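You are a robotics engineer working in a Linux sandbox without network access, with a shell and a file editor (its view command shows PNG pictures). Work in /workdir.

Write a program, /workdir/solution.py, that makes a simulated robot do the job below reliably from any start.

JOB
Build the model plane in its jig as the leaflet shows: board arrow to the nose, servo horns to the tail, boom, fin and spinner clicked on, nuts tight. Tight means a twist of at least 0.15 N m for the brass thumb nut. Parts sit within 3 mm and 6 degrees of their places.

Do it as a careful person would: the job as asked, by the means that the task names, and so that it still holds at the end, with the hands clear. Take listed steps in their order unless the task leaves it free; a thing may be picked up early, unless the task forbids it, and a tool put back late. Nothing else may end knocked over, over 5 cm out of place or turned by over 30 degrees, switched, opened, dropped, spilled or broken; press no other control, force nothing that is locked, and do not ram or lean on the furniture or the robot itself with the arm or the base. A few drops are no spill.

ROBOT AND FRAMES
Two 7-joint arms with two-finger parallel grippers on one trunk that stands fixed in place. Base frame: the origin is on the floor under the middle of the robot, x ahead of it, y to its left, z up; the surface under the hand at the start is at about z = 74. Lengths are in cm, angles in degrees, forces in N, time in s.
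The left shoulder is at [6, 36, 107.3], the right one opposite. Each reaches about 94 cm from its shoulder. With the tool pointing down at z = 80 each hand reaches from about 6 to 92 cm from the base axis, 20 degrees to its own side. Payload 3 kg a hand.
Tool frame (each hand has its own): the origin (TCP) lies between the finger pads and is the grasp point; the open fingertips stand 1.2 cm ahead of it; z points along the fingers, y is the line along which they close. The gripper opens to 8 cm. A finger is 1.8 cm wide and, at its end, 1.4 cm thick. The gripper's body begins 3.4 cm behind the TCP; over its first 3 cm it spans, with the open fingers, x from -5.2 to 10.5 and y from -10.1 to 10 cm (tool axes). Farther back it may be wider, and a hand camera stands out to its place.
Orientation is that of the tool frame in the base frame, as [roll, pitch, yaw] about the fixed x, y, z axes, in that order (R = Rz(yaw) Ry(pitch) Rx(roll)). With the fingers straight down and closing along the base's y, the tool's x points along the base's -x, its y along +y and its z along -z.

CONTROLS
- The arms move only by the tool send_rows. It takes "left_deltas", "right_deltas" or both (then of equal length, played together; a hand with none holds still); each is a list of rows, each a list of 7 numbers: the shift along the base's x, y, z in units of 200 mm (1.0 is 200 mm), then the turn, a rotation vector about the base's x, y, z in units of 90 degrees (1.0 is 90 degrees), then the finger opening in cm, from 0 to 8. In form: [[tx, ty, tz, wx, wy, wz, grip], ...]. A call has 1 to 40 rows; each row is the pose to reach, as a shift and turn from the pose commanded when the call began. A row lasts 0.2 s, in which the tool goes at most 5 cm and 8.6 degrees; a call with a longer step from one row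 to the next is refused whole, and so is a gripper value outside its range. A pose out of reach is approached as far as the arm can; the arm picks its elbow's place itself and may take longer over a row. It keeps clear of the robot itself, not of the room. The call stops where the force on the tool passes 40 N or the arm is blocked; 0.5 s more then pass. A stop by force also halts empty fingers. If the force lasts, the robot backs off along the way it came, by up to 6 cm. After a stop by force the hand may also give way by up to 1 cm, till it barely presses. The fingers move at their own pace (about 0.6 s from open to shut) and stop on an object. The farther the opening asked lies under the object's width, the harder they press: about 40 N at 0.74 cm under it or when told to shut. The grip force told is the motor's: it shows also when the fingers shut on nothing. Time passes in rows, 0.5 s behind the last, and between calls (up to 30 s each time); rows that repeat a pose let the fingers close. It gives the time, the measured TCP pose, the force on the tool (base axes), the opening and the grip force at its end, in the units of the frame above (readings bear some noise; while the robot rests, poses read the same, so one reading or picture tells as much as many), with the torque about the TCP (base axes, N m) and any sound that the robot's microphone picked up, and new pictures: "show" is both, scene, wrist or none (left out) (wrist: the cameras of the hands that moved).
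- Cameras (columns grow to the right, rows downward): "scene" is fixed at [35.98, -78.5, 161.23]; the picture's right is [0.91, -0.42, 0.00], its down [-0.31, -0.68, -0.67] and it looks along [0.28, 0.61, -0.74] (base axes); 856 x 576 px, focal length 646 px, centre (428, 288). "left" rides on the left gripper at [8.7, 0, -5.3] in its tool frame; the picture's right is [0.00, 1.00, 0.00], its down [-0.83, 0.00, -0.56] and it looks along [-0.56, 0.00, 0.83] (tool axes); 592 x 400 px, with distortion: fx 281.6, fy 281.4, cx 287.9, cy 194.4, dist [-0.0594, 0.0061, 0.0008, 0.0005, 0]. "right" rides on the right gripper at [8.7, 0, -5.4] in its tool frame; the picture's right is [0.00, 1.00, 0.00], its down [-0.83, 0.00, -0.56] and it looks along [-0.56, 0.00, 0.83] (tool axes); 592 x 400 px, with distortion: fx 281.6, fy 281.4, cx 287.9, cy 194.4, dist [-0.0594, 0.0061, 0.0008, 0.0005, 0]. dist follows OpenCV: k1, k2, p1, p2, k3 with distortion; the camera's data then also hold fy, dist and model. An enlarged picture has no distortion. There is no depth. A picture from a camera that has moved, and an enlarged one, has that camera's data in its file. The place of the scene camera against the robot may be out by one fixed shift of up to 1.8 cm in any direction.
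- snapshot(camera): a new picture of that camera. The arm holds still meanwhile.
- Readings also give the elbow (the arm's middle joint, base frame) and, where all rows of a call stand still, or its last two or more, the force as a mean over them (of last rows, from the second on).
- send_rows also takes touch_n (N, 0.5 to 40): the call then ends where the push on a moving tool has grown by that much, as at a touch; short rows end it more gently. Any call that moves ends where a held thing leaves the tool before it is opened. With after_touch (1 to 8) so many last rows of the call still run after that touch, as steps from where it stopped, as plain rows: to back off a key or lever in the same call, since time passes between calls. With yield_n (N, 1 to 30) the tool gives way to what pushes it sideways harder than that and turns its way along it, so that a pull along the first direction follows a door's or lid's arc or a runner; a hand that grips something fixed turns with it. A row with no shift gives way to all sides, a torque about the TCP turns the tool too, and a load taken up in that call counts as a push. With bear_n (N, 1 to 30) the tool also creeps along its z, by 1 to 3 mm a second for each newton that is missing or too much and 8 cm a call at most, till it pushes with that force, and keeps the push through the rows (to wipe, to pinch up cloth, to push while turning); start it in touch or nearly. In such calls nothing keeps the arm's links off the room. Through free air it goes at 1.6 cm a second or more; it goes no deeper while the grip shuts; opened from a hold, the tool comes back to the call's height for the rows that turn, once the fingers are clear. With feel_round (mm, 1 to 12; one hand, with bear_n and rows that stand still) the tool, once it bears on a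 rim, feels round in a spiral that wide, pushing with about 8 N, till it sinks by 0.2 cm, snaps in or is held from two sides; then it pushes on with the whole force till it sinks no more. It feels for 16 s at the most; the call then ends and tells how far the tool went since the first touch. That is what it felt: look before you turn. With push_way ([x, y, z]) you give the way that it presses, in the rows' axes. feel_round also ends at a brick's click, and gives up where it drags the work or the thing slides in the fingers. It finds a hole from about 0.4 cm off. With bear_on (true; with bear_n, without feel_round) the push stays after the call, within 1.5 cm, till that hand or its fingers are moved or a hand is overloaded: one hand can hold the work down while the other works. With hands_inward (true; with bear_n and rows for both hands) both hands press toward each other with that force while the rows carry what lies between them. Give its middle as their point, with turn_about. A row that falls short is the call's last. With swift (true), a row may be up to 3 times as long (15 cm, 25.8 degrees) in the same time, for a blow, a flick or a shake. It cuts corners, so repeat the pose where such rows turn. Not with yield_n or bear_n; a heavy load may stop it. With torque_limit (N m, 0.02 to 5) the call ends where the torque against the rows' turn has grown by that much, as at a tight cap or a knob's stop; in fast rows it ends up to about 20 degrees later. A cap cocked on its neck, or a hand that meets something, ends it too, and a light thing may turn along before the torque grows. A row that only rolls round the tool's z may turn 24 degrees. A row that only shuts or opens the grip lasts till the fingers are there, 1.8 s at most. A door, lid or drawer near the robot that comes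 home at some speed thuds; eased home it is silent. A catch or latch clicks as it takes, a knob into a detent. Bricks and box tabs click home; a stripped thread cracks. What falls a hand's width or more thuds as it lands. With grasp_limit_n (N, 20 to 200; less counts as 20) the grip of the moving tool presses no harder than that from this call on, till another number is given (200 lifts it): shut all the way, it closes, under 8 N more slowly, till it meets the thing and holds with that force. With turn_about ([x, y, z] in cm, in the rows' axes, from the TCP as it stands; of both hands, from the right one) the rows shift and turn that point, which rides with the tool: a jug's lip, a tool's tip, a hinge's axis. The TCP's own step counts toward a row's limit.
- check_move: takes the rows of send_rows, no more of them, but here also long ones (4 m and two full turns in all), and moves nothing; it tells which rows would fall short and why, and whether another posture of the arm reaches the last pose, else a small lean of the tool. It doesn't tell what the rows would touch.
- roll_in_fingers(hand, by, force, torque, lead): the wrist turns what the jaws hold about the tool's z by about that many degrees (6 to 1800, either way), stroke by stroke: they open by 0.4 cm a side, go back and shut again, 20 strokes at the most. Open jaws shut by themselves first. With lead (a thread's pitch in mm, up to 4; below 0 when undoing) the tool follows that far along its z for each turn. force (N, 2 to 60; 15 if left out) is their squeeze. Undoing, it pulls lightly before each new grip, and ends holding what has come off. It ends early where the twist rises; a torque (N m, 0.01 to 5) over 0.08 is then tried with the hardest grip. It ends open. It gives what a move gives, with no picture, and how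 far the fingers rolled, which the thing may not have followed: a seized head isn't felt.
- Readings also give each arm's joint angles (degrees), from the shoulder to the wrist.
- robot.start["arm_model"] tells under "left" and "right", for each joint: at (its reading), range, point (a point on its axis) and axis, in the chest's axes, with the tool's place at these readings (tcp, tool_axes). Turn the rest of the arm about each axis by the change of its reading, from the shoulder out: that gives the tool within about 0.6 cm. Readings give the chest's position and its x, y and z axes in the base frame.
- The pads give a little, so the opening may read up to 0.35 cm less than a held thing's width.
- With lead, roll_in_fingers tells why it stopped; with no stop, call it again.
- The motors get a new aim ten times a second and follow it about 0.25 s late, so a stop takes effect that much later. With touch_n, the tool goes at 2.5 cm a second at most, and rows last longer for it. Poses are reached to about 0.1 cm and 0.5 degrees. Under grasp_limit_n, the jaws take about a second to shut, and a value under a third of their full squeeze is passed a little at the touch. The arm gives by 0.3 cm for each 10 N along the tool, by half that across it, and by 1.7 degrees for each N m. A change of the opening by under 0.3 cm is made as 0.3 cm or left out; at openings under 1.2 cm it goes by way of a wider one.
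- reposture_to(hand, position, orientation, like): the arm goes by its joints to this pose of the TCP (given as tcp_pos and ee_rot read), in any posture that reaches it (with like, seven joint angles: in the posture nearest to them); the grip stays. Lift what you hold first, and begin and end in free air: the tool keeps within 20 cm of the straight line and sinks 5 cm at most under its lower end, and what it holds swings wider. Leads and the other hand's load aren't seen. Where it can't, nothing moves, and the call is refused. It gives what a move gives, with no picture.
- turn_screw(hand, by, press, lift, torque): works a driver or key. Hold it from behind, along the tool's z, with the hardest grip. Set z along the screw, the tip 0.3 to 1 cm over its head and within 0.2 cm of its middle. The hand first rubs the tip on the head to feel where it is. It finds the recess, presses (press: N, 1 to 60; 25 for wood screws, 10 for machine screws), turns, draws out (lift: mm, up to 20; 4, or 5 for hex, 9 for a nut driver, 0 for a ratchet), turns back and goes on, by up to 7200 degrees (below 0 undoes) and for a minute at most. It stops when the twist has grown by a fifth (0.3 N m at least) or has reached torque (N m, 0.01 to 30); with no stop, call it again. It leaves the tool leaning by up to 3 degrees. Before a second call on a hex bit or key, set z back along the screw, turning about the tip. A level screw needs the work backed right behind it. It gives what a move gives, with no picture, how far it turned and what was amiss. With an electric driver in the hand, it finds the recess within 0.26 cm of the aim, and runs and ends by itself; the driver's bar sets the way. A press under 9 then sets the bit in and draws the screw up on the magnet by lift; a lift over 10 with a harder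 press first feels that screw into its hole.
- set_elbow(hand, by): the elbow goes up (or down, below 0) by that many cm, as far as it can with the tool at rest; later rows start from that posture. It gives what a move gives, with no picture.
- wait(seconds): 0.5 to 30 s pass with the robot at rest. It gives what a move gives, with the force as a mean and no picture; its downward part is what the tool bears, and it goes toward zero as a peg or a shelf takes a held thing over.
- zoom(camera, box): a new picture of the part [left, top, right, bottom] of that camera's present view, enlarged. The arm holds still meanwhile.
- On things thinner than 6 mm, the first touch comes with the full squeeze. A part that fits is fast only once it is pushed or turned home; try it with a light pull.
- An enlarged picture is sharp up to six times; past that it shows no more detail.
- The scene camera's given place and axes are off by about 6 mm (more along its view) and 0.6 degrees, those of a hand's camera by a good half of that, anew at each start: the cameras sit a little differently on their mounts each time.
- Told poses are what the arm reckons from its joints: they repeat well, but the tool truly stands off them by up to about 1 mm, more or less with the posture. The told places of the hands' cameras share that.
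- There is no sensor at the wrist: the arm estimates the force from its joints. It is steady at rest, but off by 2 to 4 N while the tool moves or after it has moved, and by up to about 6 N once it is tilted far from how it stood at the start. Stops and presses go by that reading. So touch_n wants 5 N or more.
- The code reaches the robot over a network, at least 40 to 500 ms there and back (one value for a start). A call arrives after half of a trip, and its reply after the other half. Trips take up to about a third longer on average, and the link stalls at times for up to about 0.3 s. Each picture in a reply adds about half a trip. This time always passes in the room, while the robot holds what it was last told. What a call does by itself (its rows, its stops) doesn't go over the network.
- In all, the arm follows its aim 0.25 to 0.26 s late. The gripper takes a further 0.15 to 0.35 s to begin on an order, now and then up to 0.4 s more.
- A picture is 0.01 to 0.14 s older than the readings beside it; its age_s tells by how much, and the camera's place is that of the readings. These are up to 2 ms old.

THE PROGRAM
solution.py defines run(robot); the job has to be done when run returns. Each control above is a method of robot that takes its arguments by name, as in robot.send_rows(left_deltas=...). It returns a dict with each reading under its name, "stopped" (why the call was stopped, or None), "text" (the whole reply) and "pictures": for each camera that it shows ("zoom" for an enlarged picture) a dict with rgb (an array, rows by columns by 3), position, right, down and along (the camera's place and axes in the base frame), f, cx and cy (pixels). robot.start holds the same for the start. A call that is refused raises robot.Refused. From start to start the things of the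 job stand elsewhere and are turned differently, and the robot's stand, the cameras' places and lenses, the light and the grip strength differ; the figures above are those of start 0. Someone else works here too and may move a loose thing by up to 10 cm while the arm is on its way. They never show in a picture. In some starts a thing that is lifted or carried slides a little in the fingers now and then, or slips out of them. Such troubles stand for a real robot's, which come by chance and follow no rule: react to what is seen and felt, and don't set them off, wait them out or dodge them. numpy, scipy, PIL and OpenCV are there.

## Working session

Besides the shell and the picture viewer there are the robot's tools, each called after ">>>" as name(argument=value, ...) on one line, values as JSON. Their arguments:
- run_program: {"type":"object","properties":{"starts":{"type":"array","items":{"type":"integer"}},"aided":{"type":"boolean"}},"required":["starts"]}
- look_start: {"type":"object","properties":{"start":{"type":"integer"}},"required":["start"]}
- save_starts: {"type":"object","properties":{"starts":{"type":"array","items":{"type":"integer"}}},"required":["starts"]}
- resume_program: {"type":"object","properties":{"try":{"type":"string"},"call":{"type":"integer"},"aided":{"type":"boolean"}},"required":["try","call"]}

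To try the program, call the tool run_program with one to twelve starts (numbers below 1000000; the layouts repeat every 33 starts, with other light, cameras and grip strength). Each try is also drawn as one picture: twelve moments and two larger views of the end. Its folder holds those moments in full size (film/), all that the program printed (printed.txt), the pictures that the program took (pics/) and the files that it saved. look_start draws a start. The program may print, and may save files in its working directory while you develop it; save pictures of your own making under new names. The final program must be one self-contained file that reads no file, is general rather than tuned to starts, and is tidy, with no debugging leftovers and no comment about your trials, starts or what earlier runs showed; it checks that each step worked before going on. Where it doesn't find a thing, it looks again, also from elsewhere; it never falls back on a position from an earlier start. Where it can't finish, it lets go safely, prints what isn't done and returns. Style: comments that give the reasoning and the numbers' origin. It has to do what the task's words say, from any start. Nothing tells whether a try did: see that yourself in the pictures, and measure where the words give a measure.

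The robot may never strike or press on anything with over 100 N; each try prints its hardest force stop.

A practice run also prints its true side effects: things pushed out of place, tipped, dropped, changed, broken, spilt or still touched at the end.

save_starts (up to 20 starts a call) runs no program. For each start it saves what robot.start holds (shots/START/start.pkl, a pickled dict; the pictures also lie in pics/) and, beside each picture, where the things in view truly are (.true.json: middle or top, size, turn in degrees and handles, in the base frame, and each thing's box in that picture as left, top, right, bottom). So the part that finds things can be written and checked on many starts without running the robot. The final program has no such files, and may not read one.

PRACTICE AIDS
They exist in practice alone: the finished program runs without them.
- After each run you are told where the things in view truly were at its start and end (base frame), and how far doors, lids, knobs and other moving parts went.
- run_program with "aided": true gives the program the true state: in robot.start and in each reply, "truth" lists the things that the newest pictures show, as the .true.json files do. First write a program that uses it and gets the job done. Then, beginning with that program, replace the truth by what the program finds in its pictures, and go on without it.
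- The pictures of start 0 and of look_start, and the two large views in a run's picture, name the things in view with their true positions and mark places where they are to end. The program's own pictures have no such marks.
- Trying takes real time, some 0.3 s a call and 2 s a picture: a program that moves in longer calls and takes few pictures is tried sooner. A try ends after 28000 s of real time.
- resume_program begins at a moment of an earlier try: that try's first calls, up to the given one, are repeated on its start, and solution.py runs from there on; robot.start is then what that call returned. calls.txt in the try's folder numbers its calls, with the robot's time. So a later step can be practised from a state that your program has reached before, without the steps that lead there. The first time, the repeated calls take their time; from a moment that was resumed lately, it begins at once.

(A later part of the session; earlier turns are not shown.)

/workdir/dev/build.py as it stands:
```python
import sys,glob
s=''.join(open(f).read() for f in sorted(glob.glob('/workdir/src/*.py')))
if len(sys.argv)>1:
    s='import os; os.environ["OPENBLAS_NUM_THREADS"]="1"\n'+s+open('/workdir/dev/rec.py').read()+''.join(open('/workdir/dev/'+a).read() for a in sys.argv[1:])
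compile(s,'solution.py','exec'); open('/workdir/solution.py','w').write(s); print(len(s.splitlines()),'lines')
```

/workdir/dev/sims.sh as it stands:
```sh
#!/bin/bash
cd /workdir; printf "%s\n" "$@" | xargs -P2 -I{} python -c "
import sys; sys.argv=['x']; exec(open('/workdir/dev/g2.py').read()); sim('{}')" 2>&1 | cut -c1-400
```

```bash
cd /workdir && cat src/i_plan.py
```

```text
# ----------------------------------------------------------------------------------------------
# Choosing arm and grip for a part, and the stops on the table that it may need on its way.
# ----------------------------------------------------------------------------------------------

# From this far back along the tool the camera sees a part at 37 degrees to the fingers.
HOVER = 6.5


def lean(R):
    """The cost of tool axes: fingers straight down are best, and the line that they close along should be level."""
    down, tilt = np.degrees(np.arccos(np.clip(-R[..., 2, 2], -1, 1))), np.degrees(np.arcsin(np.minimum(np.abs(R[..., 2, 1]), 1)))
    return np.where((down < 92) & (tilt < 22), (down / 55) ** 2 + (tilt / 15) ** 2, np.inf)


class Stance:
    """An arm's way to stand at a part in the pose T: the margins' costs over a grip's shifts, and all other cost."""

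    def __init__(self, T, crowding, cost):
        self.T, self.crowding, self.cost = T, crowding, cost


class Station:
    """Where a part is taken or left: any of some poses, which it leaves or enters by the shift `out`.
    That of a `step` is its seat, or lies `short` of it.  A part that comes here on an `errand` serves as a stick
    on its way, and has to reach 7 cm ahead of the TCP for that: then the gripper's body passes over the fuselage."""

    def __init__(self, bench, poses, obstacles, margins, out=3 * Z, step=None, short=0.0):
        self.bench, self.poses, self.obstacles, self.margins = bench, np.array(poses), obstacles, margins
        self.out, self.step, self.short, self.errand, self.known = out, step, short, None, {}
        self.upright = step is not None and step.fix == "thread"
        middle = self.poses[:, :3, 3].mean(0)
        self.points = obstacles.points[np.sum((obstacles.points - middle) ** 2, 1) < 34 ** 2]
        self.arms = [arm for arm in bench.arms if np.linalg.norm((middle - arm.chain.shoulder)[:2]) < 104]

    def leans(self, grip):
        costs = lean(self.poses @ grip.T) + (np.inf if self.errand and grip.ahead < 7 else 0)
        return np.where(costs < 1e-3, costs, np.inf) if self.upright else costs

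    def stances(self, grip, arm):
        """The few best ways for that arm to stand here with that grip."""
        if grip not in self.known:
            self.known[grip] = [Stance(T, grip.crowding(T, self.points, self.bench.plane[2, 3], self.margins)
                                       + np.where(self.upright * grip.sideways, np.inf, 0)[:, None], cost)
                                for T, cost in zip(self.poses, self.leans(grip)) if cost < np.inf]
        if (grip, arm) not in self.known:
            found, other = [], self.bench.other(arm)
            for stance in self.known[grip]:
                costs = grip.costs + stance.crowding
                tool = stance.T @ grip.at(costs.argmin())
                if costs.min() < np.inf and np.linalg.norm((tool[:3, 3] - arm.chain.shoulder)[:2]) < 90:
                    q, strain = arm.chain.posture(tool)
                    if strain < 8 and self.obstacles.arm_gap(arm.chain.balls(q), other.balls(other.parked)) > -0.5:
                        found.append((costs.min(), Stance(stance.T, stance.crowding, stance.cost + 0.4 * strain)))
            self.known[grip, arm] = [stance for _, stance in sorted(found, key=lambda f: f[0] + f[1].cost)[:5]]
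        return self.known[grip, arm]

    def margin(self, cost):
        return next(margin for margin in self.margins if margin.cost == cost)


class Move:
    """One arm carries a part from `source` to `goal`, with the tool at `hold` in the part's frame."""

    stick = None

    def __init__(self, arm, grip, take, taken, put, left):
        costs = grip.costs + taken.crowding + left.crowding
        index = costs.argmin()
        self.cost = costs.flat[index] + taken.cost + left.cost
        if self.cost < np.inf:
            self.arm, self.grip, self.hold, self.source, self.goal = arm, grip, grip.at(index), taken.T, left.T
            self.take, self.put, self.shape, self.site = take, put, grip.shape, grip.T[:3, 3]
            self.opening = min(grip.width + 2 * take.margin(taken.crowding.flat[index]).pads, 8)
            self.release = min(grip.width + 2 * put.margin(left.crowding.flat[index]).pads, 8)

    def __lt__(self, other):
        return self.cost < other.cost

    def follow(self, T, q, shifted, reserve=7):
        """The pose and posture after a straight shift, or None if the arm can't follow it all the way."""
        for s in (0.25, 0.5, 0.75, 1):
            here, last = shift(*s * shifted) @ T, q
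            q = None if last is None else self.arm.chain.posture(here, last, reserve)[0]
            if q is None or np.abs(q - last).max() > 30:
                return None
        return here, q

    def comes_and_goes(self, bench, taking, leaving):
        """Whether the empty hand gets to the part, by way of its `hover`, and away from it afterwards."""
        arm, parked = self.arm, (self.arm.parking, self.arm.parked)
        self.hover, back = (self.follow(T, q, -cm * T[:3, 2], 2) for (T, q), cm in ((taking, HOVER), (leaving, HOVER / 2)))
        return bool(self.hover and back
                    and bench.route(arm, parked, self.hover, self.take.obstacles.beside(self.shape, self.source),
                                    self.opening if self.stick else 8, self.stick)
                    and bench.route(arm, back, parked, self.put.obstacles.beside(self.shape, self.goal), self.release, self.stick))

    def works(self, bench):
        """Follows the whole move through, and keeps the pose and posture `above` its goal."""
        taking, leaving = ((T, self.arm.chain.posture(T)[0]) for T in (self.source @ self.hold, self.goal @ self.hold))
        self.above = self.follow(*leaving, self.put.out)
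        return bool(self.above and self.comes_and_goes(bench, taking, leaving) and bench.route(
            self.arm, taking, self.above, self.take.obstacles, self.grip.width, (self.shape, inv(self.hold))))

    def swept(self):
        """The poses that the tool and the part go through near where the part lies."""
        return [self.source @ self.hold @ shift(0, 0, -back) for back in np.linspace(0, HOVER, 5)], [self.source]


class Drag(Move):
    """A move that draws a part along just over the table.  The jaws may stand askew, and then turn it as they shut."""

    LIFT = 0.25

    def __init__(self, arm, grip, take, taken):
        super().__init__(arm, grip, take, taken, take, taken)
        tool, site = self.source @ self.hold, apply(self.source, grip.T[:3, 3])
        across = self.source[:3, grip.axis] * np.sign(grip.T[grip.axis, 1])
        self.turned = shift(*site) @ turn(Z, np.degrees(swing(Z, across, tool[:3, 1]))) @ shift(*-site) @ self.source

    def swept(self):
        way = (self.goal - self.source)[:3, 3]
        shifts = [shift(*s * way + self.LIFT * Z) for s in np.linspace(0, 1, 2 + int(np.linalg.norm(way)))]
        return ([S @ self.source @ self.hold for S in shifts] + super().swept()[0],
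                [S @ T for S in shifts for T in (self.source, self.turned)])

    def works(self, bench):
        obstacles, (tools, poses) = self.take.obstacles, self.swept()
        if any(obstacles.gap(self.shape, T) < (0.1 if k > 3 else -0.1) for k, T in enumerate(poses)) \
                or any(np.any(np.less(obstacles.hand_gaps(T, self.opening), (0.1, 0.4))) for T in tools[1:]):
            return False
        taking = self.source @ self.hold, self.arm.chain.posture(self.source @ self.hold)[0]
        leaving = self.follow(*taking, (self.goal - self.source)[:3, 3])
        return bool(leaving) and self.comes_and_goes(bench, taking, leaving)


class Push(Drag):
    """A finger pushes a part along the table with one of its four sides.  With the jaws open, most of the gripper's
    body stands to one side of that finger, so this works in corners where no grip does.  Where even that finds no
    room, or no reach, a long part in the hand serves as a `stick`: that is its shape and its pose in the tool.

    The `numbers` are the tool's yaw, pitch and roll, the finger's place along the tool's y, how high the tip stays
    over the table and how far beside the part's middle, and the length of the push."""

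    LOW, HIGH = np.array([(-180, -35, -30, -4, 0.2, -0.4, 2.5), (180, 52, 30, 4, 1.0, 0.4, 17)])

    def __init__(self, arm, part, take, stick, side, numbers):
        self.arm, self.shape, self.source, self.take, self.put = arm, part.shape, part.T, take, take
        self.stick, self.side, self.numbers, self.site = stick, side, numbers, part.shape.middle
        yaw, pitch, roll, offset, lift, beside, length = numbers
        R = turn(Z, yaw) @ turn(X, roll) @ turn(Y, pitch) @ DOWN
        self.opening = self.release = arm.gap if stick else 2 * abs(offset)
        self.way = unit(apply(R, side) * (1, 1, 0))
        self.goal = shift(*length * self.way) @ part.T
        # Coordinates along the push, across it and up from the table under the part's middle.
        frame = pose(np.c_[self.way, np.cross(Z, self.way), Z], np.r_[apply(part.T, self.site)[:2], take.bench.plane[2, 3]])
        body = apply(inv(frame) @ part.T, part.shape.cloud)
        body = body[np.abs(body[:, 1]) < 1]
        tips = ([(stick[0], R @ stick[1])] if stick else []) + fingers(R, self.opening)[::1 if offset > 0 else -1]
        tips = [apply(T, shape.cloud) @ frame[:3, :3] for shape, T in tips]
        z, lowest = lift - min(tip[:, 2].min() for tip in tips), tips[0][:, 2].min()
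        self.overlap = body[:, 2].max(initial=0) - lowest - z
        face = tips[0][tips[0][:, 2] < lowest + np.clip(self.overlap, 0.3, 1.5)]
        # A stick's far end is known less well than a finger, and one that lies nearly level has no end to push with.
        place = (body[:, 0].min(initial=0) - (0.8 if stick else 0.45) - face[:, 0].max(), beside - face[:, 1].mean(), z)
        self.hold = inv(part.T) @ pose(R, apply(frame, place))
        # A side that slants may tip the part or ride up on it.
        self.cost = (apply(R, side)[2] / 0.45) ** 2 + (pitch / 50) ** 2 + (roll / 30) ** 2 + lift + abs(beside) + length / 12 \
            + max(np.ptp(face[:, :2], axis=0).max() - 4, 0) + 5 * max(0.35 - lift, 0) * bool(stick)

    def room(self, obstacles, tool):
        gaps = np.add(obstacles.hand_gaps(tool, self.opening), (0.1, -0.1))
        return min(*gaps, obstacles.gap(self.stick[0], tool @ self.stick[1]) - 0.1) if self.stick else min(gaps)

    def margins(self, empty, full):
        """The room to spare at places along the way, among obstacles without the part and with it."""
        start, way = self.source @ self.hold, (self.goal - self.source)[:3, 3]
        yield self.overlap - 0.2
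        for along, back in ((0, 0), (1, 0), (0.5, 0), (0, 2), (0.25, 0), (0.75, 0), (0, 4), (0, HOVER), (1, 2), (1, 4)):
            tool = shift(*along * way) @ start @ shift(0, 0, -back)
            yield self.arm.chain.slack(tool) + 0.1
            yield self.room(empty if along else full, tool)

    def swept(self):
        way = (self.goal - self.source)[:3, 3]
        poses = [shift(*s * way) @ self.source for s in np.linspace(0, 1, 2 + int(2 * np.linalg.norm(way)))]
        return [T @ self.hold for T in poses] + Move.swept(self)[0], poses

    def works(self, bench):
        start, way = self.source @ self.hold, (self.goal - self.source)[:3, 3]
        taking = start, self.arm.chain.posture(start, reserve=2)[0]
        leaving = self.follow(*taking, way, 2)
        return bool(leaving) and all(self.room(self.take.obstacles, tool) > 0.04 for tool in self.swept()[0]) \
            and self.comes_and_goes(bench, taking, leaving)


class Places:
    """How awkward it would be to take a part that was shifted over the table, and how far it can slide each way."""

    def __init__(self, bench, part):
        self.bench, self.middle, things = bench, apply(part.T, part.shape.middle), bench.obstacles(part)
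        self.outline = apply(part.T, part.shape.cloud)[::5, :2]
        things.around(self.middle, 32 + part.shape.radius)
        # The gripper's body comes down to 4 cm over the table and reaches 10.3 cm to each side.
        self.tall, self.every = (np.unique(np.round(2 * things.points[things.points[:, 2] > bench.plane[2, 3] + z, :2]), axis=0) / 2
                                 for z in (3.7, -1))
        self.every, least = cKDTree(self.every), min(things.gap(part.shape, part.T) - 0.03, 0.1)
        self.free = [next((cm - 0.5 for cm in np.arange(0.5, 18, 0.5) if not bench.on_table(self.middle + cm * way)
                           or things.gap(part.shape, shift(*cm * way) @ part.T) < least), 18) for way in ring(0, 0, 0, 1, 72)]
        self.here = self.cost(np.zeros(3))

    def cost(self, way):
        reach = min(np.linalg.norm((self.middle + way - arm.chain.shoulder)[:2]) for arm in self.bench.arms)
        (x, y), narrow = (self.tall - (self.middle + way)[:2]).T, np.zeros(6)
        # How far tall things reach into a circle of 12 cm, along each of six lines through its middle.
        np.maximum.at(narrow, (np.degrees(np.arctan2(y, x)) // 30 % 6).astype(int), 12 - np.hypot(x, y))
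        return narrow.max() / 4 + narrow.mean() / 2 + max(reach - 75, 0) / 2 + max(35 - reach, 0) \
            + max(3 - self.every.query(self.outline + way[:2], distance_upper_bound=3)[0].min(), 0) / 2

    def gain(self, way):
        """How much better the place at the end of that shift is; nothing if the part can't slide there."""
        free = self.free[round(np.degrees(np.arctan2(way[1], way[0])) / 5) % 72]
        return self.here - self.cost(way) if np.linalg.norm(way) <= free else 0


def moves(kind, take, put):
    """The moves from one station to another, about in the order of their cost."""
    bounds = [(grip.cost + take.leans(grip).min() + put.leans(grip).min(), grip) for grip in kind.grips]
    waiting = []
    for bound, grip in sorted((b for b in bounds if b[0] < np.inf), key=lambda b: b[0]):
        # What a grip costs beyond this bound is seldom under 0.5.
        while waiting and waiting[0].cost < bound + 0.5:
            yield heapq.heappop(waiting)
        for arm in take.arms:
            if arm in put.arms and grip.costs.min() < np.inf:
                for taken in take.stances(grip, arm):
                    for move in (Move(arm, grip, take, taken, put, left) for left in put.stances(grip, arm)):
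                        if move.cost < np.inf:
                            heapq.heappush(waiting, move)
    yield from sorted(waiting)


class Planner(Bench):
    def __init__(self, robot):
        super().__init__(robot)
        self.steps, self.troubles, spare = leaflet_steps(), 0, list(self.parts)
        for step in self.steps:
            step.part = spare.pop([part.kind for part in spare].index(step.kind))

    def target(self, step):
        """Where the step's part belongs, and the way out from there."""
        base = self.plane if step.on is None else step.on.part.T if step.on.part.mounted else self.target(step.on)[0]
        return base @ step.place, base[:3, :3] @ step.out

    def coming(self, steps):
        """The parts of those steps that are still to do, as they will stand."""
        return [(step.kind.shape, self.target(step)[0]) for step in steps if not step.part.mounted]

    def source(self, part, T, obstacles):
        return Station(self, [T @ S for S in part.kind.alike], obstacles, TAKING)

    def seat(self, step, obstacles, short=0.0):
        """The station at the step's place, or `short` of it for a grip that can't go the whole way."""
        T, out = self.target(step)
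        return Station(self, [shift(*short * out) @ T @ S for S in step.kind.alike], obstacles, LEAVING,
                       (step.lead + 1 - short) * out, step, short)

    def surroundings(self, step):
        """The things round the step's part as they will stand at its turn."""
        earlier = [other for other in self.steps[:self.steps.index(step)] if not other.part.mounted]
        return Obstacles(self.plane, self.things(step.part, *[other.part for other in earlier]) + self.coming(earlier))

    def seats(self, step):
        then = self.surroundings(step)
        return [self.seat(step, then, short) for short in (0, 0.55) if step.lead > short + 0.5 and not (short and step.fix == "thread")]

    def spots(self, part, obstacles):
        """Free places on the table, away from the plane as it will be: two in easy reach of both arms, one of each."""
        things = Obstacles(self.plane, obstacles.things + self.coming(self.steps))
        spots = apply(self.plane, list(itertools.product(np.arange(-52, 46, 2.0), np.arange(-38 + part.shape.radius, 20, 2), [0])))
        free = cKDTree(things.points[:, :2]).query(spots[:, :2])[0] - part.shape.radius
        spots, costs = spots[free > 2], np.maximum(9 - free[free > 2], 0) / 2
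        away = np.linalg.norm(spots - part.T[:3, 3], axis=1)
        each = []
        for arm in self.arms:
            reach, apart = (np.linalg.norm((spots - point)[:, :2], axis=1) for point in (arm.chain.shoulder, self.other(arm).parking[:3, 3]))
            each.append(np.maximum(reach - 62, 0) / 8 + np.maximum(42 - reach, 0) / 6 + np.maximum(32 - apart, 0) / 3)
        chosen = []
        for awkward in (np.max(each, 0), np.max(each, 0), *each):
            chosen += itertools.islice((spot for spot in spots[np.argsort(costs + awkward + away / 60)]
                                        if all(np.linalg.norm(spot - other) > 12 for other in chosen)), 1)
        return chosen

    def stops(self, part, obstacles):
        """Stations on the table, for each way that the part can lie.  The hand can turn a part by some 85 degrees
        between two stops, so the part may also be left on an edge, to rock the last 14 degrees by itself."""
        stations, table = [], self.plane[2, 3]
        for spot in self.spots(part, obstacles):
            for rest in part.kind.rests:
                centred = shift(*-apply(rest, part.shape.middle)[:2]) @ rest
                tilts = [turn(axis, 14 * s) for axis in (X, Y) for s in SIDES]
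                for count, rocks in ((18, [np.eye(4)]), (8, tilts))[:1 + (rest[2, :3] @ part.T[2, :3] < 0.7)]:
                    poses = [part.kind.grounded(shift(*spot) @ S @ rock @ centred, table) for S in spins(count) for rock in rocks]
                    stations.append(Station(self, poses, obstacles, LEAVING[:1]))
        return stations

    def onward(self, part, take, via, seats, count, limit):
        """The first move of a way to one of the seats by `count` of the stops, whose last move costs under the limit."""
        if not count:
            for seat in seats:
                cheap = itertools.takewhile(lambda move: move.cost < limit, moves(part.kind, take, seat))
                sound = (move for move in cheap if move.cost + 3 * move.grip.cost < limit)
                for move in itertools.islice(sound, 12):
                    if move.works(self):
                        return move
            return None
        for stop in via:
            tried = []
            for move in itertools.islice(moves(part.kind, take, stop), 80):
                if len(tried) < 5 and time.process_time() < self.patience \
                        and not any(part.kind.same(move.goal, goal, 1, 50) for goal in tried) and move.works(self):
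                    tried.append(move.goal)
                    there = self.source(part, part.kind.settled(move.goal, self.plane[2, 3]), (stop if count > 1 else seats[0]).obstacles)
                    if self.onward(part, there, via, seats, count - 1, limit):
                        return move
        return None

    def ways(self, part, obstacles, seats, tries):
        """The first move toward one of the seats, for the first of these (stops, limit) pairs that has one, or None."""
        take, via = self.source(part, part.T, obstacles), self.stops(part, obstacles)
        for count, limit in tries:
            self.patience = time.process_time() + 2 * limit + 5
            move = self.onward(part, take, via, seats, count, limit)
            if move:
                return move
        return None

    def plan(self, step):
        """The next move for the step's part, as things will stand at the step's turn, or None.
        A stop on the table is worth it where it leads to a much better hold."""
        return self.ways(step.part, self.surroundings(step), self.seats(step), ((0, 5), (1, 5), (0, 14), (1, 14), (2, 14)))

    def clearing(self, step):
        """A move that takes the step's part from its place now, best to where it can be mounted from, or None."""
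        part, now = step.part, self.obstacles(step.part)
        take = self.source(part, part.T, now)
        # What lies upside down is best turned onto its side.
        via = sorted(self.stops(part, now), key=lambda stop: part.T[2, 2] < -0.7 and abs(stop.poses[0][2, 2]) > 0.5)
        anywhere = next((move for stop in via for move in itertools.islice(moves(part.kind, take, stop), 12) if move.works(self)), None)
        if anywhere:
            return self.ways(part, now, self.seats(step), ((1, 5), (1, 14))) or anywhere
        return self.drag(part, take) or self.push(part, take.arms, 0.33)

    def endangered(self, step):
        """Whether the step's part lies where the plane will grow, or where it will be out of the hand's way by then."""
        ahead = self.coming(self.steps[:self.steps.index(step)])
        return Obstacles(self.plane, ahead).gap(step.kind.shape, step.part.T) < 1.5 or not self.plan(step)

    def drag(self, part, take):
        """A way to draw a part that no grip can lift to where the hand has room and reach for it, or None."""
        places, ways = Places(self, part), np.vstack([ring(0, 0, 0, r, 24) for r in (3, 6, 9, 13, 17)])
        gains = np.array([places.gain(way) - np.linalg.norm(way) / 15 for way in ways])
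        goals = [shift(*ways[k]) for k in np.argsort(-gains) if gains[k] > 0.5]
        self.patience = time.process_time() + 60
        # The better half of the places is worth a search through all the pinches.
        for some in filter(None, (goals[:len(goals) // 2:1 + len(goals) // 30], goals[len(goals) // 2::1 + len(goals) // 20])):
            for grip in part.kind.pinches(part.T[2, :3]) if time.process_time() < self.patience else ():
                for arm in take.arms if take.leans(grip).min() < np.inf and grip.costs.min() < np.inf else ():
                    for move in (Drag(arm, grip, take, taken) for taken in take.stances(grip, arm)[:2]):
                        for goal in some:
                            move.goal = goal @ move.source
                            if move.works(self):
                                return move
        return None

    def push(self, part, arms, wanted, stick=None):
        """A way to push a part to a better place with the `wanted` room to spare, or None.  That room is often a narrow
        one among seven numbers: many tries are strewn over their ranges, then the better ones are varied ever less."""
        places, random = Places(self, part), np.random.default_rng(self.troubles)
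        take = self.source(part, part.T, self.obstacles(part))
        empty = Obstacles(self.plane, take.obstacles.things, 0.8).around(places.middle, 45 if stick else 36)
        full = empty.beside(part.shape, part.T).around(places.middle, 35 if stick else 24)

        def rated(push, bar):
            gain = places.gain((push.goal - push.source)[:3, 3])
            base, least = min(gain, 5) - push.cost if gain > 0.2 * places.here else -np.inf, 0.6
            for margin in push.margins(empty, full) if base > -np.inf else ():
                least = min(least, margin)
                if base + 12 * least < bar:
                    break
            return base + 12 * least, least, push

        span, tries = Push.HIGH - Push.LOW, []
        for arm, side in itertools.product(arms, (X, -X, Y, -Y)):
            tries += heapq.nlargest(8, (rated(Push(arm, part, take, stick, side, Push.LOW + span * random.random(7)), -25)
                                        for _ in range(1000)), key=lambda t: t[0])
        for keep, step in ((48, 0.12), (28, 0.06), (16, 0.03), (12, 0.015)):
            tries = heapq.nlargest(keep, (t for t in tries if t[0] > -np.inf), key=lambda t: t[0])
            for k, _ in itertools.product(range(len(tries)), range(90)):
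                merit, _, push = tries[k]
                varied = push.numbers + span * step * (0.4, 1, 1, 2, 2, 3, 2) * random.normal(size=7) * (random.random(7) < 0.5)
                varied[1:] = np.clip(varied, Push.LOW, Push.HIGH)[1:]
                tries[k] = max(tries[k], rated(Push(push.arm, part, take, stick, push.side, varied), merit), key=lambda t: t[0])
        self.log("  pushes", [(round(m, 1), round(l, 2)) for m, l, _ in sorted(tries, key=lambda t: -t[0])[:5]])
        return next((push for _, least, push in sorted(tries, key=lambda t: -t[0]) if least > wanted and push.works(self)), None)

    def stick_move(self, stick, arm, errand):
        """The next move toward having that long part in this arm's hand as a stick, or None."""
        now = self.obstacles(stick)
        ends = [stop for stop in self.stops(stick, now) if arm in stop.arms]
        for stop in ends:
            stop.arms, stop.errand = [arm], errand
        return self.ways(stick, now, ends, ((0, 14), (1, 14))) if ends else None

    def second_grip(self, step):
        """A move that takes the step's part where it stands, not quite home, with room to push it on."""
        part, (T, out), obstacles = step.part, self.target(step), self.obstacles(step.part)
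        proud = (part.T - T)[:3, 3] @ out
        for short in (0, 0.15, 0.55) if proud > 0.8 else (0, 0.15):
            seat = self.seat(step, obstacles, short)
            for move in itertools.islice((m for m in moves(part.kind, seat, seat) if m.source is m.goal), 12):
                if move.works(self):
                    move.source = shift(*(proud - short) * out) @ move.goal
                    return move
        return None

    def blockers(self, step, staying):
        """The steps of the loose parts that leave the hand no room at this step's part."""
        near = {other: other.part.T for other in self.steps if other is not step and other not in staying
                and not other.part.mounted and other.part.T is not None
                and np.linalg.norm((other.part.T - step.part.T)[:3, 3]) < 20 + other.kind.shape.radius}
        for other in near:
            other.part.T = None
        move = self.clearing(step)
        for other, T in near.items():
            other.part.T = T
        if move is None:
            return []
        tools, poses = move.swept()
        gaps = {}
        for other, T in near.items():
            thing = Obstacles(self.plane, [(other.kind.shape, T)])
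            gaps[other] = min(*(min(thing.hand_gaps(tool, move.opening)) for tool in tools),
                              *(thing.gap(step.kind.shape, place) for place in poses))
        return sorted(gaps, key=gaps.get)[:1]
```

```bash
cd /workdir && mkdir -p bak && cp -r src bak/src_$(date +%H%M) && python dev/build.py s3.py && cat dev/s3.py dev/rec.py && (nohup dev/sims.sh $(cat dev/surveys.txt) > sims.out 2>&1 &) ; sleep 1; echo started
```

```text
2452 lines

@guarded
def run(robot):
    b = Job(robot); harness(b); b.take_stock(); b.checkpoint(); b.build(); b.finish(); print("DONE")


import pickle as _pk, time as _tm, traceback as _tb
np.set_printoptions(precision=2, suppress=True, linewidth=200)
def _pack(o):
    o = dict(o)
    if o.get("pictures"):
        o["pictures"] = {k: {**v, "rgb": cv2.imencode(".png", np.ascontiguousarray(v["rgb"]))[1].tobytes()} for k, v in o["pictures"].items()}
    return o
class Recorder:
    """dev only: keeps every call and reply"""
    def __init__(self, robot):
        self._r, self.start, self.Refused = robot, robot.start, robot.Refused
        self._f = open("log.pkl", "wb"); self.n = 0
        self.note("start", _pack(robot.start))
    def note(self, *a):
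        _pk.dump(a, self._f); self._f.flush()
    def __getattr__(self, name):
        def call(**kw):
            try: o = getattr(self._r, name)(**kw)
            except self.Refused as e:
                self.note("refused", name, kw, str(e)); print("REFUSED", name, str(e)[:200]); raise
            self.n += 1; self.t = o.get("t") or self.__dict__.get("t")
            self.note("call", name, kw, _pack(o))
            return o
        return call
def guarded(f):
    def run(robot):
        robot = Recorder(robot); t0 = _tm.time()
        try: f(robot)
        except Exception:
            _tb.print_exc(limit=-3)
        print(robot.n, "calls, sim %.0f s, real %.0f s" % (getattr(robot, "t", 0) or 0, _tm.time() - t0))
    return run

import warnings; warnings.filterwarnings('ignore',message='Gimbal')
def show(T): return np.r_[T[:3,3],Rotation.from_matrix(T[:3,:3]).as_euler('xyz',degrees=True)]
def describe(m):
    t=lambda T:'%+.0f'%(np.degrees(np.arccos(np.clip(-T[2,2],-1,1)))*(1 if T[2,0]>=0 else -1))
    if isinstance(m,Push): return f"{m.arm.side[0]} c{m.cost:.1f} {m.side.astype(int)} {m.numbers.round(1)}"
    return f"{m.arm.side[0]} c{m.cost:.1f} w{m.grip.width:.1f}+{m.opening-m.grip.width:.1f}/{m.release-m.grip.width:.1f} {t(m.source@m.hold)}>{t(m.goal@m.hold)} h{m.hold[:3,3]}"+(' short' if m.put.short else '')+(f" by {(m.goal-m.source)[:2,3]}" if isinstance(m,Drag) else '')
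def state_of(b):
    return dict(plane=b.plane, leaflet=b.leaflet, cams=[(a.camera.error, a.camera.cast) for a in b.arms], parts=[p.T for p in b.parts],
                mounted=[p.mounted for p in b.parts], arms=[(a.aim, a.opening, 0) for a in b.arms], pushes=[p.pushes for p in b.parts], seen=[p.last_seen for p in b.parts], n=b.robot.n)
def harness(b):
    f = open("log.txt", "w"); states = []
    def log(*w): f.write("%d " % b.robot.n + " ".join(map(str, w)) + "\n"); f.flush()
    def checkpoint():
        states.append(state_of(b)); _pk.dump(states, open("states.pkl", "wb"))
        if len(states) == 1: _pk.dump(states[0], open("state.pkl", "wb"))
    b.log, b.checkpoint = log, checkpoint
def restore(b, S):
    b.plane, b.leaflet = S["plane"], S["leaflet"]
    for a, (e, c), (aim, op, ck) in zip(b.arms, S["cams"], S["arms"]): a.camera.error, a.camera.cast, a.aim, a.opening = e, c, aim, op
    for p, T, m in zip(b.parts, S["parts"], S["mounted"]): p.T, p.mounted = T, m
    for p, k, s in zip(b.parts, S.get("pushes", []), S.get("seen", [])): p.pushes, p.last_seen = k, s
def said(arm): return " / ".join(arm.reply["text"].split("chest axes")[1].split("\n")[1:])[:420]
def resumed(robot, blob):
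    import base64, zlib
    start, S = _pk.loads(zlib.decompress(base64.b64decode(blob)))
    robot._f.seek(0); robot._f.truncate(); robot.note("start", start)
    for _ in range(S["n"]): robot.note("call", "old", {}, {})
    robot.n = S["n"]
    robot.start = {**start, "pictures": {k: {**v, "rgb": cv2.imdecode(np.frombuffer(v["rgb"], np.uint8), 1)} for k, v in start["pictures"].items()}}
    b = Job(robot); harness(b); restore(b, S); o = robot.wait(seconds=0.5)
    for a in b.arms: a.read(o)
    b.checkpoint(); return b
started
```

>>> run_program(starts=[33,36,71,73])

```text
start 33: the program ran to its end; ended at 1688 s after 900 calls; force stops 0; side effects: none; picture: runs/033_start33/film.png
truly, at the start (base frame, cm): yellow battery middle [73.1, 44.2, 75.1], turned 67.0 degrees; purple receiver middle [49.3, 9.9, 74.9], turned 133.0 degrees; tail servo middle [44.5, 18.1, 75.8], turned 86.0 degrees; tail servo middle [56.6, 8.2, 75.8], turned -89.0 degrees; blue spacer middle [41.4, 38.0, 74.6], turned 119.0 degrees; blue spacer middle [55.4, 16.9, 74.6], turned -92.0 degrees; blue spacer middle [62.1, 27.9, 74.6], turned -93.0 degrees; blue spacer middle [76.4, 3.4, 74.6], turned 18.0 degrees; controller board middle [71.4, -16.9, 74.5], turned 46.0 degrees; cardboard tailplane middle [51.5, 30.3, 74.6], turned -92.0 degrees; green-tipped wing middle [60.5, -47.7, 75.5], turned 29.0 degrees; red-tipped wing middle [79.5, -40.8, 75.5], turned -157.0 degrees; wing bridge middle [82.0, -24.0, 74.4], turned 7.0 degrees; red motor middle [47.4, -1.9, 76.7], turned 107.0 degrees; small propeller middle [85.0, 30.2, 74.5], turned -151.0 degrees; tail boom middle [67.9, 11.5, 75.9], turned -88.0 degrees
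truly, at the end (base frame, cm): yellow battery middle [62.0, -17.7, 82.0], turned -91.0 degrees; purple receiver middle [62.0, 1.9, 81.8], turned 90.0 degrees; tail servo middle [63.7, -2.4, 82.7], turned -91.0 degrees; tail servo middle [60.3, -2.4, 82.7], turned -90.0 degrees; controller board middle [62.0, -8.5, 82.7], turned -90.0 degrees; cardboard tailplane middle [62.1, 20.3, 83.4], turned -90.0 degrees; green-tipped wing middle [50.2, -9.5, 82.9], turned -91.0 degrees; red-tipped wing middle [73.8, -9.6, 82.9], turned -90.0 degrees; wing bridge middle [62.1, -12.5, 84.8], turned 90.0 degrees; red motor middle [62.0, -24.3, 82.8], turned 180.0 degrees; small propeller middle [62.0, -25.5, 82.7], turned 167.0 degrees; tail boom middle [62.1, 13.6, 83.3], turned -90.0 degrees; cardboard fin middle [62.1, 20.7, 88.0], turned -90.0 degrees; brass thumb nut middle [56.5, -12.5, 85.8], turned 180.0 degrees; brass thumb nut middle [67.5, -12.5, 85.8], turned -53.0 degrees; white spinner middle [31.7, -1.9, 75.0], turned 59.0 degrees
propeller: it isn't where it was
spinner: it doesn't show in the fingers as it should
spinner: it doesn't show in the fingers as it should
spinner: it doesn't show in the fingers as it should
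spinner: it doesn't show in the fingers as it should
spinner: it doesn't show in the fingers as it should
spinner: it doesn't show in the fingers as it should
spinner: it doesn't show in the fingers as it should
spinner: it doesn't show in the fingers as it should
spinner: it doesn't show in the fingers as it should
spinner: it doesn't show in the fingers as it should
spinner: it doesn't show in the fingers as it should
spinner: it has moved a little
spinner: it doesn't show in the fingers as it should
Traceback (most recent call last):
  File "solution.py", line 2452, in run
    b = Job(robot); harness(b); b.take_stock(); b.checkpoint(); b.build(); b.finish(); print("DONE")
                                                                ~~~~~~~^^
  File "solution.py", line 2374, in build
    self.advance(step, True)
    ~~~~~~~~~~~~^^^^^^^^^^^^
  File "solution.py", line 2345, in advance
    raise Failure(f"the {part.kind.name} gave trouble time after time")
<run_path>.Failure: the spinner gave trouble time after time
900 calls, sim 1687 s, real 1464 s

start 36: the program ran to its end; ended at 1963 s after 1032 calls; force stops 0; side effects: none; picture: runs/033_start36/film.png
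truly, at the start (base frame, cm): yellow battery middle [59.0, 50.7, 75.1], turned -63.0 degrees; purple receiver middle [45.3, 21.2, 74.9], turned -129.0 degrees; tail servo middle [68.1, 48.9, 75.8], turned -128.0 degrees; tail servo middle [38.8, 20.4, 75.8], turned 142.0 degrees; blue spacer middle [79.1, 35.6, 74.6], turned 164.0 degrees; blue spacer middle [75.2, 24.7, 74.6], turned 65.0 degrees; blue spacer middle [61.5, -19.6, 74.6], turned 111.0 degrees; controller board middle [65.0, -28.5, 74.5], turned -25.0 degrees; cardboard tailplane middle [60.1, 36.8, 74.6], turned 143.0 degrees; green-tipped wing middle [49.1, -29.0, 75.5], turned -100.0 degrees; red-tipped wing middle [80.8, -22.1, 75.5], turned 32.0 degrees; wing bridge middle [79.2, 19.8, 74.4], turned -1.0 degrees; red motor middle [49.5, 3.6, 76.7], turned -12.0 degrees; small propeller middle [81.2, 47.3, 74.5], turned -60.0 degrees; tail boom middle [92.4, 26.0, 75.0], turned -64.0 degrees; cardboard fin middle [64.2, -38.4, 74.6], turned 129.0 degrees
truly, at the end (base frame, cm): yellow battery middle [67.0, -12.7, 82.0], turned 90.0 degrees; purple receiver middle [67.0, 6.9, 81.8], turned -90.0 degrees; tail servo middle [65.3, 2.5, 82.7], turned -90.0 degrees; tail servo middle [68.7, 2.5, 82.7], turned -90.0 degrees; blue spacer middle [68.8, -5.3, 81.5], turned -139.0 degrees; blue spacer middle [65.2, -5.4, 81.5], turned -177.0 degrees; controller board middle [67.0, -3.6, 82.7], turned -90.0 degrees; cardboard tailplane middle [66.9, 25.3, 83.4], turned -90.0 degrees; green-tipped wing middle [55.2, -4.6, 82.9], turned -90.0 degrees; red-tipped wing middle [78.8, -4.6, 82.9], turned -89.0 degrees; wing bridge middle [67.0, -7.6, 84.8], turned 90.0 degrees; red motor middle [67.0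, -19.3, 82.8], turned -1.0 degrees; small propeller middle [66.9, -20.5, 82.7], turned 160.0 degrees; tail boom middle [66.9, 18.6, 83.3], turned -90.0 degrees; cardboard fin middle [66.9, 25.7, 88.0], turned -89.0 degrees; brass thumb nut middle [61.5, -7.5, 85.8], turned 58.0 degrees
REFUSED reposture_to it found no way there; nothing moved
spacer: stopped (left hand): the held thing left the tool; the commanded pose is now the measured one
motor: stopped (left hand): the held thing left the tool; the commanded pose is now the measured one
boom: it isn't where it was
boom: it isn't where it was
boom: it isn't where it was
boom: it isn't where it was
boom: it isn't where it was
fin: it isn't where it was
spinner: it doesn't show in the fingers as it should
spinner: it doesn't show in the fingers as it should
spinner: it has moved a little
spinner: it doesn't show in the fingers as it should
spinner: it doesn't show in the fingers as it should
REFUSED reposture_to it found no way there; nothing moved
spinner: it doesn't show in the fingers as it should
REFUSED reposture_to it found no way there; nothing moved
spinner: it doesn't show in the fingers as it should
REFUSED reposture_to it found no way there; nothing moved
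spinner: it doesn't show in the fingers as it should
REFUSED reposture_to it found no way there; nothing moved
spinner: it doesn't show in the fingers as it should
REFUSED reposture_to it found no way there; nothing moved
spinner: it doesn't show in the fingers as it should
REFUSED reposture_to it found no way there; nothing moved
spinner: it doesn't show in the fingers as it should
REFUSED reposture_to it found no way there; nothing moved
spinner: it doesn't show in the fingers as it should
REFUSED reposture_to it found no way there; nothing moved
spinner: it doesn't show in the fingers as it should
REFUSED reposture_to it found no way there; nothing moved
spinner: it doesn't show in the fingers as it should
REFUSED reposture_to it found no way there; nothing moved
Traceback (most recent call last):
  File "solution.py", line 2452, in run
    b = Job(robot); harness(b); b.take_stock(); b.checkpoint(); b.build(); b.finish(); print("DONE")
                                                                ~~~~~~~^^
  File "solution.py", line 2374, in build
    self.advance(step, True)
    ~~~~~~~~~~~~^^^^^^^^^^^^
  File "solution.py", line 2345, in advance
    raise Failure(f"the {part.kind.name} gave trouble time after time")
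<run_path>.Failure: the spinner gave trouble time after time
1021 calls, sim 1962 s, real 1733 s

start 71: the program ran to its end; ended at 893 s after 454 calls; force stops 0; side effects: none; picture: runs/033_start71/film.png
truly, at the start (base frame, cm): yellow battery middle [48.4, 21.5, 75.1], turned -3.0 degrees; purple receiver middle [51.0, 47.9, 74.9], turned -169.0 degrees; tail servo middle [64.4, 33.9, 75.8], turned -175.0 degrees; tail servo middle [48.4, 29.3, 75.8], turned 122.0 degrees; blue spacer middle [65.5, 40.8, 74.6], turned 103.0 degrees; blue spacer middle [47.9, -8.8, 74.6], turned -28.0 degrees; blue spacer middle [59.2, 36.7, 74.6], turned -22.0 degrees; blue spacer middle [78.9, 13.9, 74.6], turned -146.0 degrees; controller board middle [65.8, -32.4, 74.5], turned 19.0 degrees; cardboard tailplane middle [59.3, 23.5, 74.6], turned 8.0 degrees; green-tipped wing middle [48.3, -18.6, 75.5], turned -115.0 degrees; red-tipped wing middle [78.1, -24.8, 75.5], turned 175.0 degrees; wing bridge middle [92.1, 35.1, 74.4], turned 37.0 degrees; red motor middle [84.5, -10.9, 76.7], turned -61.0 degrees; small propeller middle [79.6, 5.2, 74.5], turned -155.0 degrees; tail boom middle [77.5, 25.3, 75.0], turned -43.0 degrees
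truly, at the end (base frame, cm): yellow battery middle [67.1, -12.8, 82.0], turned -90.0 degrees; purple receiver middle [67.1, 6.8, 81.8], turned 90.0 degrees; tail servo middle [65.3, 2.6, 82.7], turned -90.0 degrees; tail servo middle [68.8, 2.5, 82.7], turned -91.0 degrees; blue spacer middle [65.3, -5.3, 81.5], turned 125.0 degrees; blue spacer middle [68.9, -5.3, 81.5], turned -161.0 degrees; controller board middle [67.1, -3.6, 82.7], turned -90.0 degrees; cardboard tailplane middle [59.3, 23.5, 74.6], turned 8.0 degrees; green-tipped wing middle [41.4, -13.8, 75.5], turned -114.0 degrees; red-tipped wing middle [78.1, -24.8, 75.5], turned 175.0 degrees; wing bridge middle [80.7, 38.9, 74.4], turned 51.0 degrees; red motor middle [34.8, -1.6, 76.7], turned 130.0 degrees; small propeller middle [38.7, 16.3, 74.5], turned -40.0 degrees; tail boom middle [38.0, -29.7, 75.9], turned 0.0 degrees; cardboard fin middle [61.3, -46.7, 74.6], turned 26.0 degrees; brass thumb nut middle [59.9, -19.8, 74.6], turned 113.0 degrees
thumb nut: it isn't where it was
thumb nut: it isn't where it was
thumb nut: it isn't where it was
boom: it has moved a little
REFUSED reposture_to it found no way there; nothing moved
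REFUSED reposture_to it found no way there; nothing moved
REFUSED reposture_to it found no way there; nothing moved
boom: the left arm can't go there: it found no way there; nothing moved
REFUSED reposture_to it found no way there; nothing moved
REFUSED reposture_to it found no way there; nothing moved
REFUSED reposture_to it found no way there; nothing moved
boom: the left arm can't go there: it found no way there; nothing moved
REFUSED reposture_to it found no way there; nothing moved
REFUSED reposture_to it found no way there; nothing moved
REFUSED reposture_to it found no way there; nothing moved
boom: the left arm can't go there: it found no way there; nothing moved
REFUSED reposture_to it found no way there; nothing moved
REFUSED reposture_to it found no way there; nothing moved
REFUSED reposture_to it found no way there; nothing moved
boom: the left arm can't go there: it found no way there; nothing moved
Traceback (most recent call last):
  File "solution.py", line 2452, in run
    b = Job(robot); harness(b); b.take_stock(); b.checkpoint(); b.build(); b.finish(); print("DONE")
                                                                ~~~~~~~^^
  File "solution.py", line 2372, in build
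    self.advance(later, False)
    ~~~~~~~~~~~~^^^^^^^^^^^^^^
  File "solution.py", line 2342, in advance
    raise Failure(f"the {part.kind.name} lies where no hand can take it")
<run_path>.Failure: the spinner lies where no hand can take it
442 calls, sim 889 s, real 795 s

start 73: the program ran to its end; ended at 1519 s after 884 calls; force stops 0; side effects: none; picture: runs/033_start73/film.png
truly, at the start (base frame, cm): yellow battery middle [61.6, 40.5, 75.1], turned -74.0 degrees; purple receiver middle [40.7, 22.6, 74.9], turned -87.0 degrees; tail servo middle [53.2, 19.2, 75.8], turned 159.0 degrees; tail servo middle [48.8, 41.5, 75.8], turned -9.0 degrees; blue spacer middle [51.3, 27.5, 74.6], turned -134.0 degrees; blue spacer middle [68.3, 29.4, 74.6], turned 30.0 degrees; blue spacer middle [46.5, 35.6, 74.6], turned 55.0 degrees; blue spacer middle [73.1, 9.6, 74.6], turned 146.0 degrees; controller board middle [39.1, -22.4, 74.5], turned -144.0 degrees; cardboard tailplane middle [77.3, 51.8, 74.6], turned 130.0 degrees; green-tipped wing middle [54.9, -25.5, 75.5], turned -96.0 degrees; red-tipped wing middle [46.4, -42.0, 75.5], turned -178.0 degrees; wing bridge middle [72.9, 28.6, 74.4], turned -1.0 degrees; red motor middle [47.2, -9.1, 76.7], turned 159.0 degrees; small propeller middle [80.0, 24.1, 74.5], turned -115.0 degrees; tail boom middle [75.1, -12.5, 75.0], turned 71.0 degrees
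truly, at the end (base frame, cm): yellow battery middle [62.0, -7.7, 82.0], turned -90.0 degrees; purple receiver middle [62.1, 11.8, 81.8], turned 90.0 degrees; tail servo middle [60.3, 7.5, 82.7], turned -89.0 degrees; tail servo middle [63.7, 7.5, 82.7], turned -90.0 degrees; controller board middle [62.0, 1.5, 82.7], turned -90.0 degrees; cardboard tailplane middle [62.1, 30.3, 83.4], turned -90.0 degrees; green-tipped wing middle [50.2, 0.5, 82.9], turned -91.0 degrees; red-tipped wing middle [73.8, 0.4, 82.9], turned -90.0 degrees; wing bridge middle [62.1, -2.5, 84.8], turned 90.0 degrees; red motor middle [62.0, -14.3, 82.8], turned 0.0 degrees; small propeller middle [62.0, -15.6, 82.7], turned 172.0 degrees; tail boom middle [62.0, 23.6, 83.3], turned -90.0 degrees; cardboard fin middle [62.0, 30.7, 88.0], turned -89.0 degrees; brass thumb nut middle [67.5, -2.6, 85.8], turned -33.0 degrees; brass thumb nut middle [56.5, -2.5, 85.8], turned 58.0 degrees; white spinner middle [42.1, -11.4, 75.0], turned 153.0 degrees
REFUSED reposture_to it found no way there; nothing moved
REFUSED reposture_to it found no way there; nothing moved
spinner: it doesn't show in the fingers as it should
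spinner: it has moved a little
spinner: it has moved a little
spinner: it doesn't show in the fingers as it should
spinner: it has moved a little
spinner: it has moved a little
spinner: it doesn't show in the fingers as it should
spinner: it doesn't show in the fingers as it should
spinner: it doesn't show in the fingers as it should
spinner: it doesn't show in the fingers as it should
spinner: it doesn't show in the fingers as it should
spinner: it doesn't show in the fingers as it should
spinner: it doesn't show in the fingers as it should
Traceback (most recent call last):
  File "solution.py", line 2452, in run
    b = Job(robot); harness(b); b.take_stock(); b.checkpoint(); b.build(); b.finish(); print("DONE")
                                                                ~~~~~~~^^
  File "solution.py", line 2374, in build
    self.advance(step, True)
    ~~~~~~~~~~~~^^^^^^^^^^^^
  File "solution.py", line 2345, in advance
    raise Failure(f"the {part.kind.name} gave trouble time after time")
<run_path>.Failure: the spinner gave trouble time after time
882 calls, sim 1519 s, real 1386 s
```

```bash
cd /workdir && cat sims.out; grep -n "spinner" -A7 runs/033_start73/log.txt | sed -n '8,60p' | cut -c1-220
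```

```text
017_start0 89s 28 moves ok [23s thumb nut push r c1.5]
018_start3 124s 29 moves ok [19s spacer push l c4.7] [5s spinner drag r c6.1] [39s spinner blocked by red-tipped] [13s spinner push r c1.3]
servo: it lies a little otherwise, and leaves no room for that grip
servo: it lies a little otherwise, and leaves no room for that grip
031_start35 4s 3 moves FAIL troubles [0s TROUBLE it lies a little otherwise,] [0s TROUBLE it lies a little otherwise,]
030_start34 56s 28 moves ok [5s bridge drag l c5.6]
031_start37 42s 26 moves ok [3s spacer drag l c6.0] [14s spinner drag r c6.5]
031_start39 132s 29 moves ok [8s bridge drag l c4.6] [40s boom move l c5.3] [1s boom stick r c1.3] [17s thumb nut rake r c1.9] [8s propeller push l c2.0] [18s spinner push r c1.7] [4s fin move r c6.1]
031_start40 49s 29 moves ok [13s propeller drag l c3.7] [7s boom move r c5.5] [3s spinner move l c5.4]
031_start38 255s 17 moves FAIL the spinner lies where no hand can take it [8s bridge drag l c4.2] [5s motor drag r c5.5] [27s propeller push l c1.3] [51s boom move l c5.6] [1s boom stick r c0.8] [42s boom stick l c3.4]
031_start41 91s 31 moves ok [11s motor drag r c8.1] [14s boom drag l c4.7] [2s boom move l c6.7]
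031_start42 83s 27 moves ok [35s spacer push r c1.6]
031_start43 106s 30 moves ok [2s servo drag l c3.5] [26s spacer push l c1.4] [30s spinner push l c2.1] [2s spinner drag l c4.1] [4s boom move l c5.1] [5s fin move r c5.1]
031_start45 67s 28 moves ok [3s battery drag l c4.8] [26s boom move l c3.0]
battery: it lies a little otherwise, and leaves no room for that grip
battery: it lies a little otherwise, and leaves no room for that grip
032_start46 9s 5 moves FAIL troubles [0s TROUBLE it lies a little otherwise,] [0s TROUBLE it lies a little otherwise,]
031_start77 57s 25 moves ok [7s bridge drag l c6.8]
thumb nut: no free way for the left arm
thumb nut: no free way for the left arm
032_start47 111s 23 moves FAIL troubles [4s propeller drag l c2.2] [44s spinner push r c1.0] [1s TROUBLE no free] [1s TROUBLE no free]
032_start48 85s 27 moves ok [24s propeller drag l c5.2]
032_start49 48s 26 moves ok 
032_start51 93s 27 moves ok [30s spinner push r c2.0]
032_start52 63s 25 moves ok 
bridge: no free way for the right arm
032_start50 278s 15 moves FAIL the bridge lies where no hand can take it [38s spacer push l c3.3] [0s TROUBLE no free] [85s boom move l c3.9] [1s boom stick r c0.8] [52s boom stick l c0.9]
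032_start54 54s 25 moves ok [9s bridge drag l c2.6] [15s propeller push l c2.1]
032_start53 153s 31 moves ok [29s spacer push l c1.3] [41s thumb nut move l c2.1] [24s spinner push l c1.9]
032_start55 100s 29 moves ok [32s red-tipped]
37-45   hold 0.66 0.66/530 [-0.23  0.07  0.11] [ 0.24 -0.11  0.13] [-0.26  0.07  0.12] [ 0.23 -0.1   0.12]
38-45   base 0.80/804 [0.03 0.01 0.02] [-0.13 -0.02  0.03] [0.02 0.09 0.08]
39-47   in left 0.02 of 1.00 [-1.3  0.8  0.6]  False
--
268:628 spinner move l c5.4 w2.2+0.6/0.7 -35>-33 h[-1.14  0.    0.04]
269-633   sight 0.83/288 [-0.05 -0.11 -0.04] [ 1.16 -0.56  1.52]
270-636   sight 0.74/200 [0.03 0.05 0.06] [-0.67  1.33  0.6 ]
271-637   shut gap 1.91 of 2.20 45.4
272-642   hold 0.63 0.72/146 [-0.18  0.1   0.1 ] [-0.11  0.28  0.19] [-0.26  0.1   0.15] [-0.61 -0.44 -0.12]
273-644   down [ 0.03 -0.   -0.05]
274:646 spinner mount r c0.6 w2.2+1.2/0.7 +27>+20 h[-0.77  0.    1.24]
275-651   sight 0.88/326 [ 0.08  0.01 -0.01] [-2.35  1.41 -0.99]
276-654   sight 0.89/356 [ 0.01  0.   -0.03] [-0.01 -2.85  0.47]
277-655   shut gap 2.02 of 2.20 45.1
278-662   hold 0.00 0.00/0 [0. 0. 0.] [0. 0. 0.] [0. 0. 0.] [0. 0. 0.]
279-662   TROUBLE it doesn't show in the fingers as it should
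280-667   hold 0.88 0.89/248 [-0.03  0.08  0.01] [-0.07 -0.47 -0.12] [-0.04  0.08  0.01] [-0.19 -0.48 -0.17]
281-669   down [ 0.01 -0.03 -0.02]
282:671 spinner mount r c0.6 w2.2+1.2/0.7 +27>+20 h[-0.77  0.    1.24]
283-676   sight 0.67/205 [-0.3   0.06  0.03] [ 8.39 -2.63 -3.08]
284-676   TROUBLE it has moved a little
285:676 spinner mount r c0.5 w2.2+1.2/0.7 +18>+20 h[-0.77  0.    1.24]
286-679   sight 0.81/341 [-0.   -0.06 -0.01] [-8.19  2.74  0.41]
287-679   TROUBLE it has moved a little
288:679 spinner mount r c0.6 w2.2+1.2/0.7 +27>+20 h[-0.77  0.    1.24]
289-681   sight 0.84/328 [-0.01  0.08  0.01] [-0.27  2.15 -0.34]
290-684   sight 0.88/354 [ 0.01  0.04 -0.05] [-1.27  1.   -0.05]
291-685   shut gap 2.05 of 2.20 44.9
292-692   hold 0.00 0.00/0 [0. 0. 0.] [0. 0. 0.] [0. 0. 0.] [0. 0. 0.]
293-692   TROUBLE it doesn't show in the fingers as it should
294-697   hold 0.91 0.91/249 [-0.03  0.06 -0.07] [ 0.15  1.41 -0.91] [-0.02  0.06 -0.07] [-0.03  1.42 -0.99]
295-699   down [ 0.03 -0.01  0.02]
296:701 spinner mount r c0.6 w2.2+1.2/0.7 +27>+20 h[-0.77  0.    1.24]
297-706   sight 0.61/209 [-0.3   0.05  0.03] [ 4.49 -2.17 -3.31]
298-706   TROUBLE it has moved a little
299:706 spinner mount r c0.5 w2.2+1.2/0.7 +22>+20 h[-0.77  0.    1.24]
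300-709   sight 0.65/334 [-0.    0.04 -0.03] [-7.56  2.65  0.51]
301-709   TROUBLE it has moved a little
302:709 spinner mount r c0.7 w2.2+1.2/0.7 +30>+20 h[-0.77  0.    1.24]
303-712   sight 0.89/333 [-0.01  0.05 -0.03] [-3.8   1.43 -0.06]
304-715   sight 0.86/351 [ 0.04  0.04 -0.04] [ 0.49 -0.01 -0.04]
305-716   shut gap 2.07 of 2.20 45.1
306-723   hold 0.00 0.00/0 [0. 0. 0.] [0. 0. 0.] [0. 0. 0.] [0. 0. 0.]
307-723   TROUBLE it doesn't show in the fingers as it should
308-728   hold 0.88 0.88/249 [ 0.02  0.08 -0.06] [-0.06 -1.13 -0.08] [ 0.04  0.07 -0.08] [-0.16 -1.15 -0.11]
309-730   down [ 0.04 -0.03 -0.03]
310:732 spinner mount r c0.6 w2.2+1.2/0.7 +27>+20 h[-0.77  0.    1.24]
311-737   sight 0.85/321 [ 0.03 -0.07  0.02] [ 0.14  3.07 -0.24]
312-740   sight 0.87/353 [-0.03  0.04 -0.04] [-1.22  0.92 -0.09]
313-741   shut gap 2.05 of 2.20 45.1
314-748   hold 0.00 0.00/0 [0. 0. 0.] [0. 0. 0.] [0. 0. 0.] [0. 0. 0.]
315-748   TROUBLE it doesn't show in the fingers as it should
316-753   hold 0.90 0.90/252 [-0.03  0.09  0.  ] [ 0.08  1.55 -0.77] [-0.04  0.09  0.01] [-0.09  1.57 -0.85]
```

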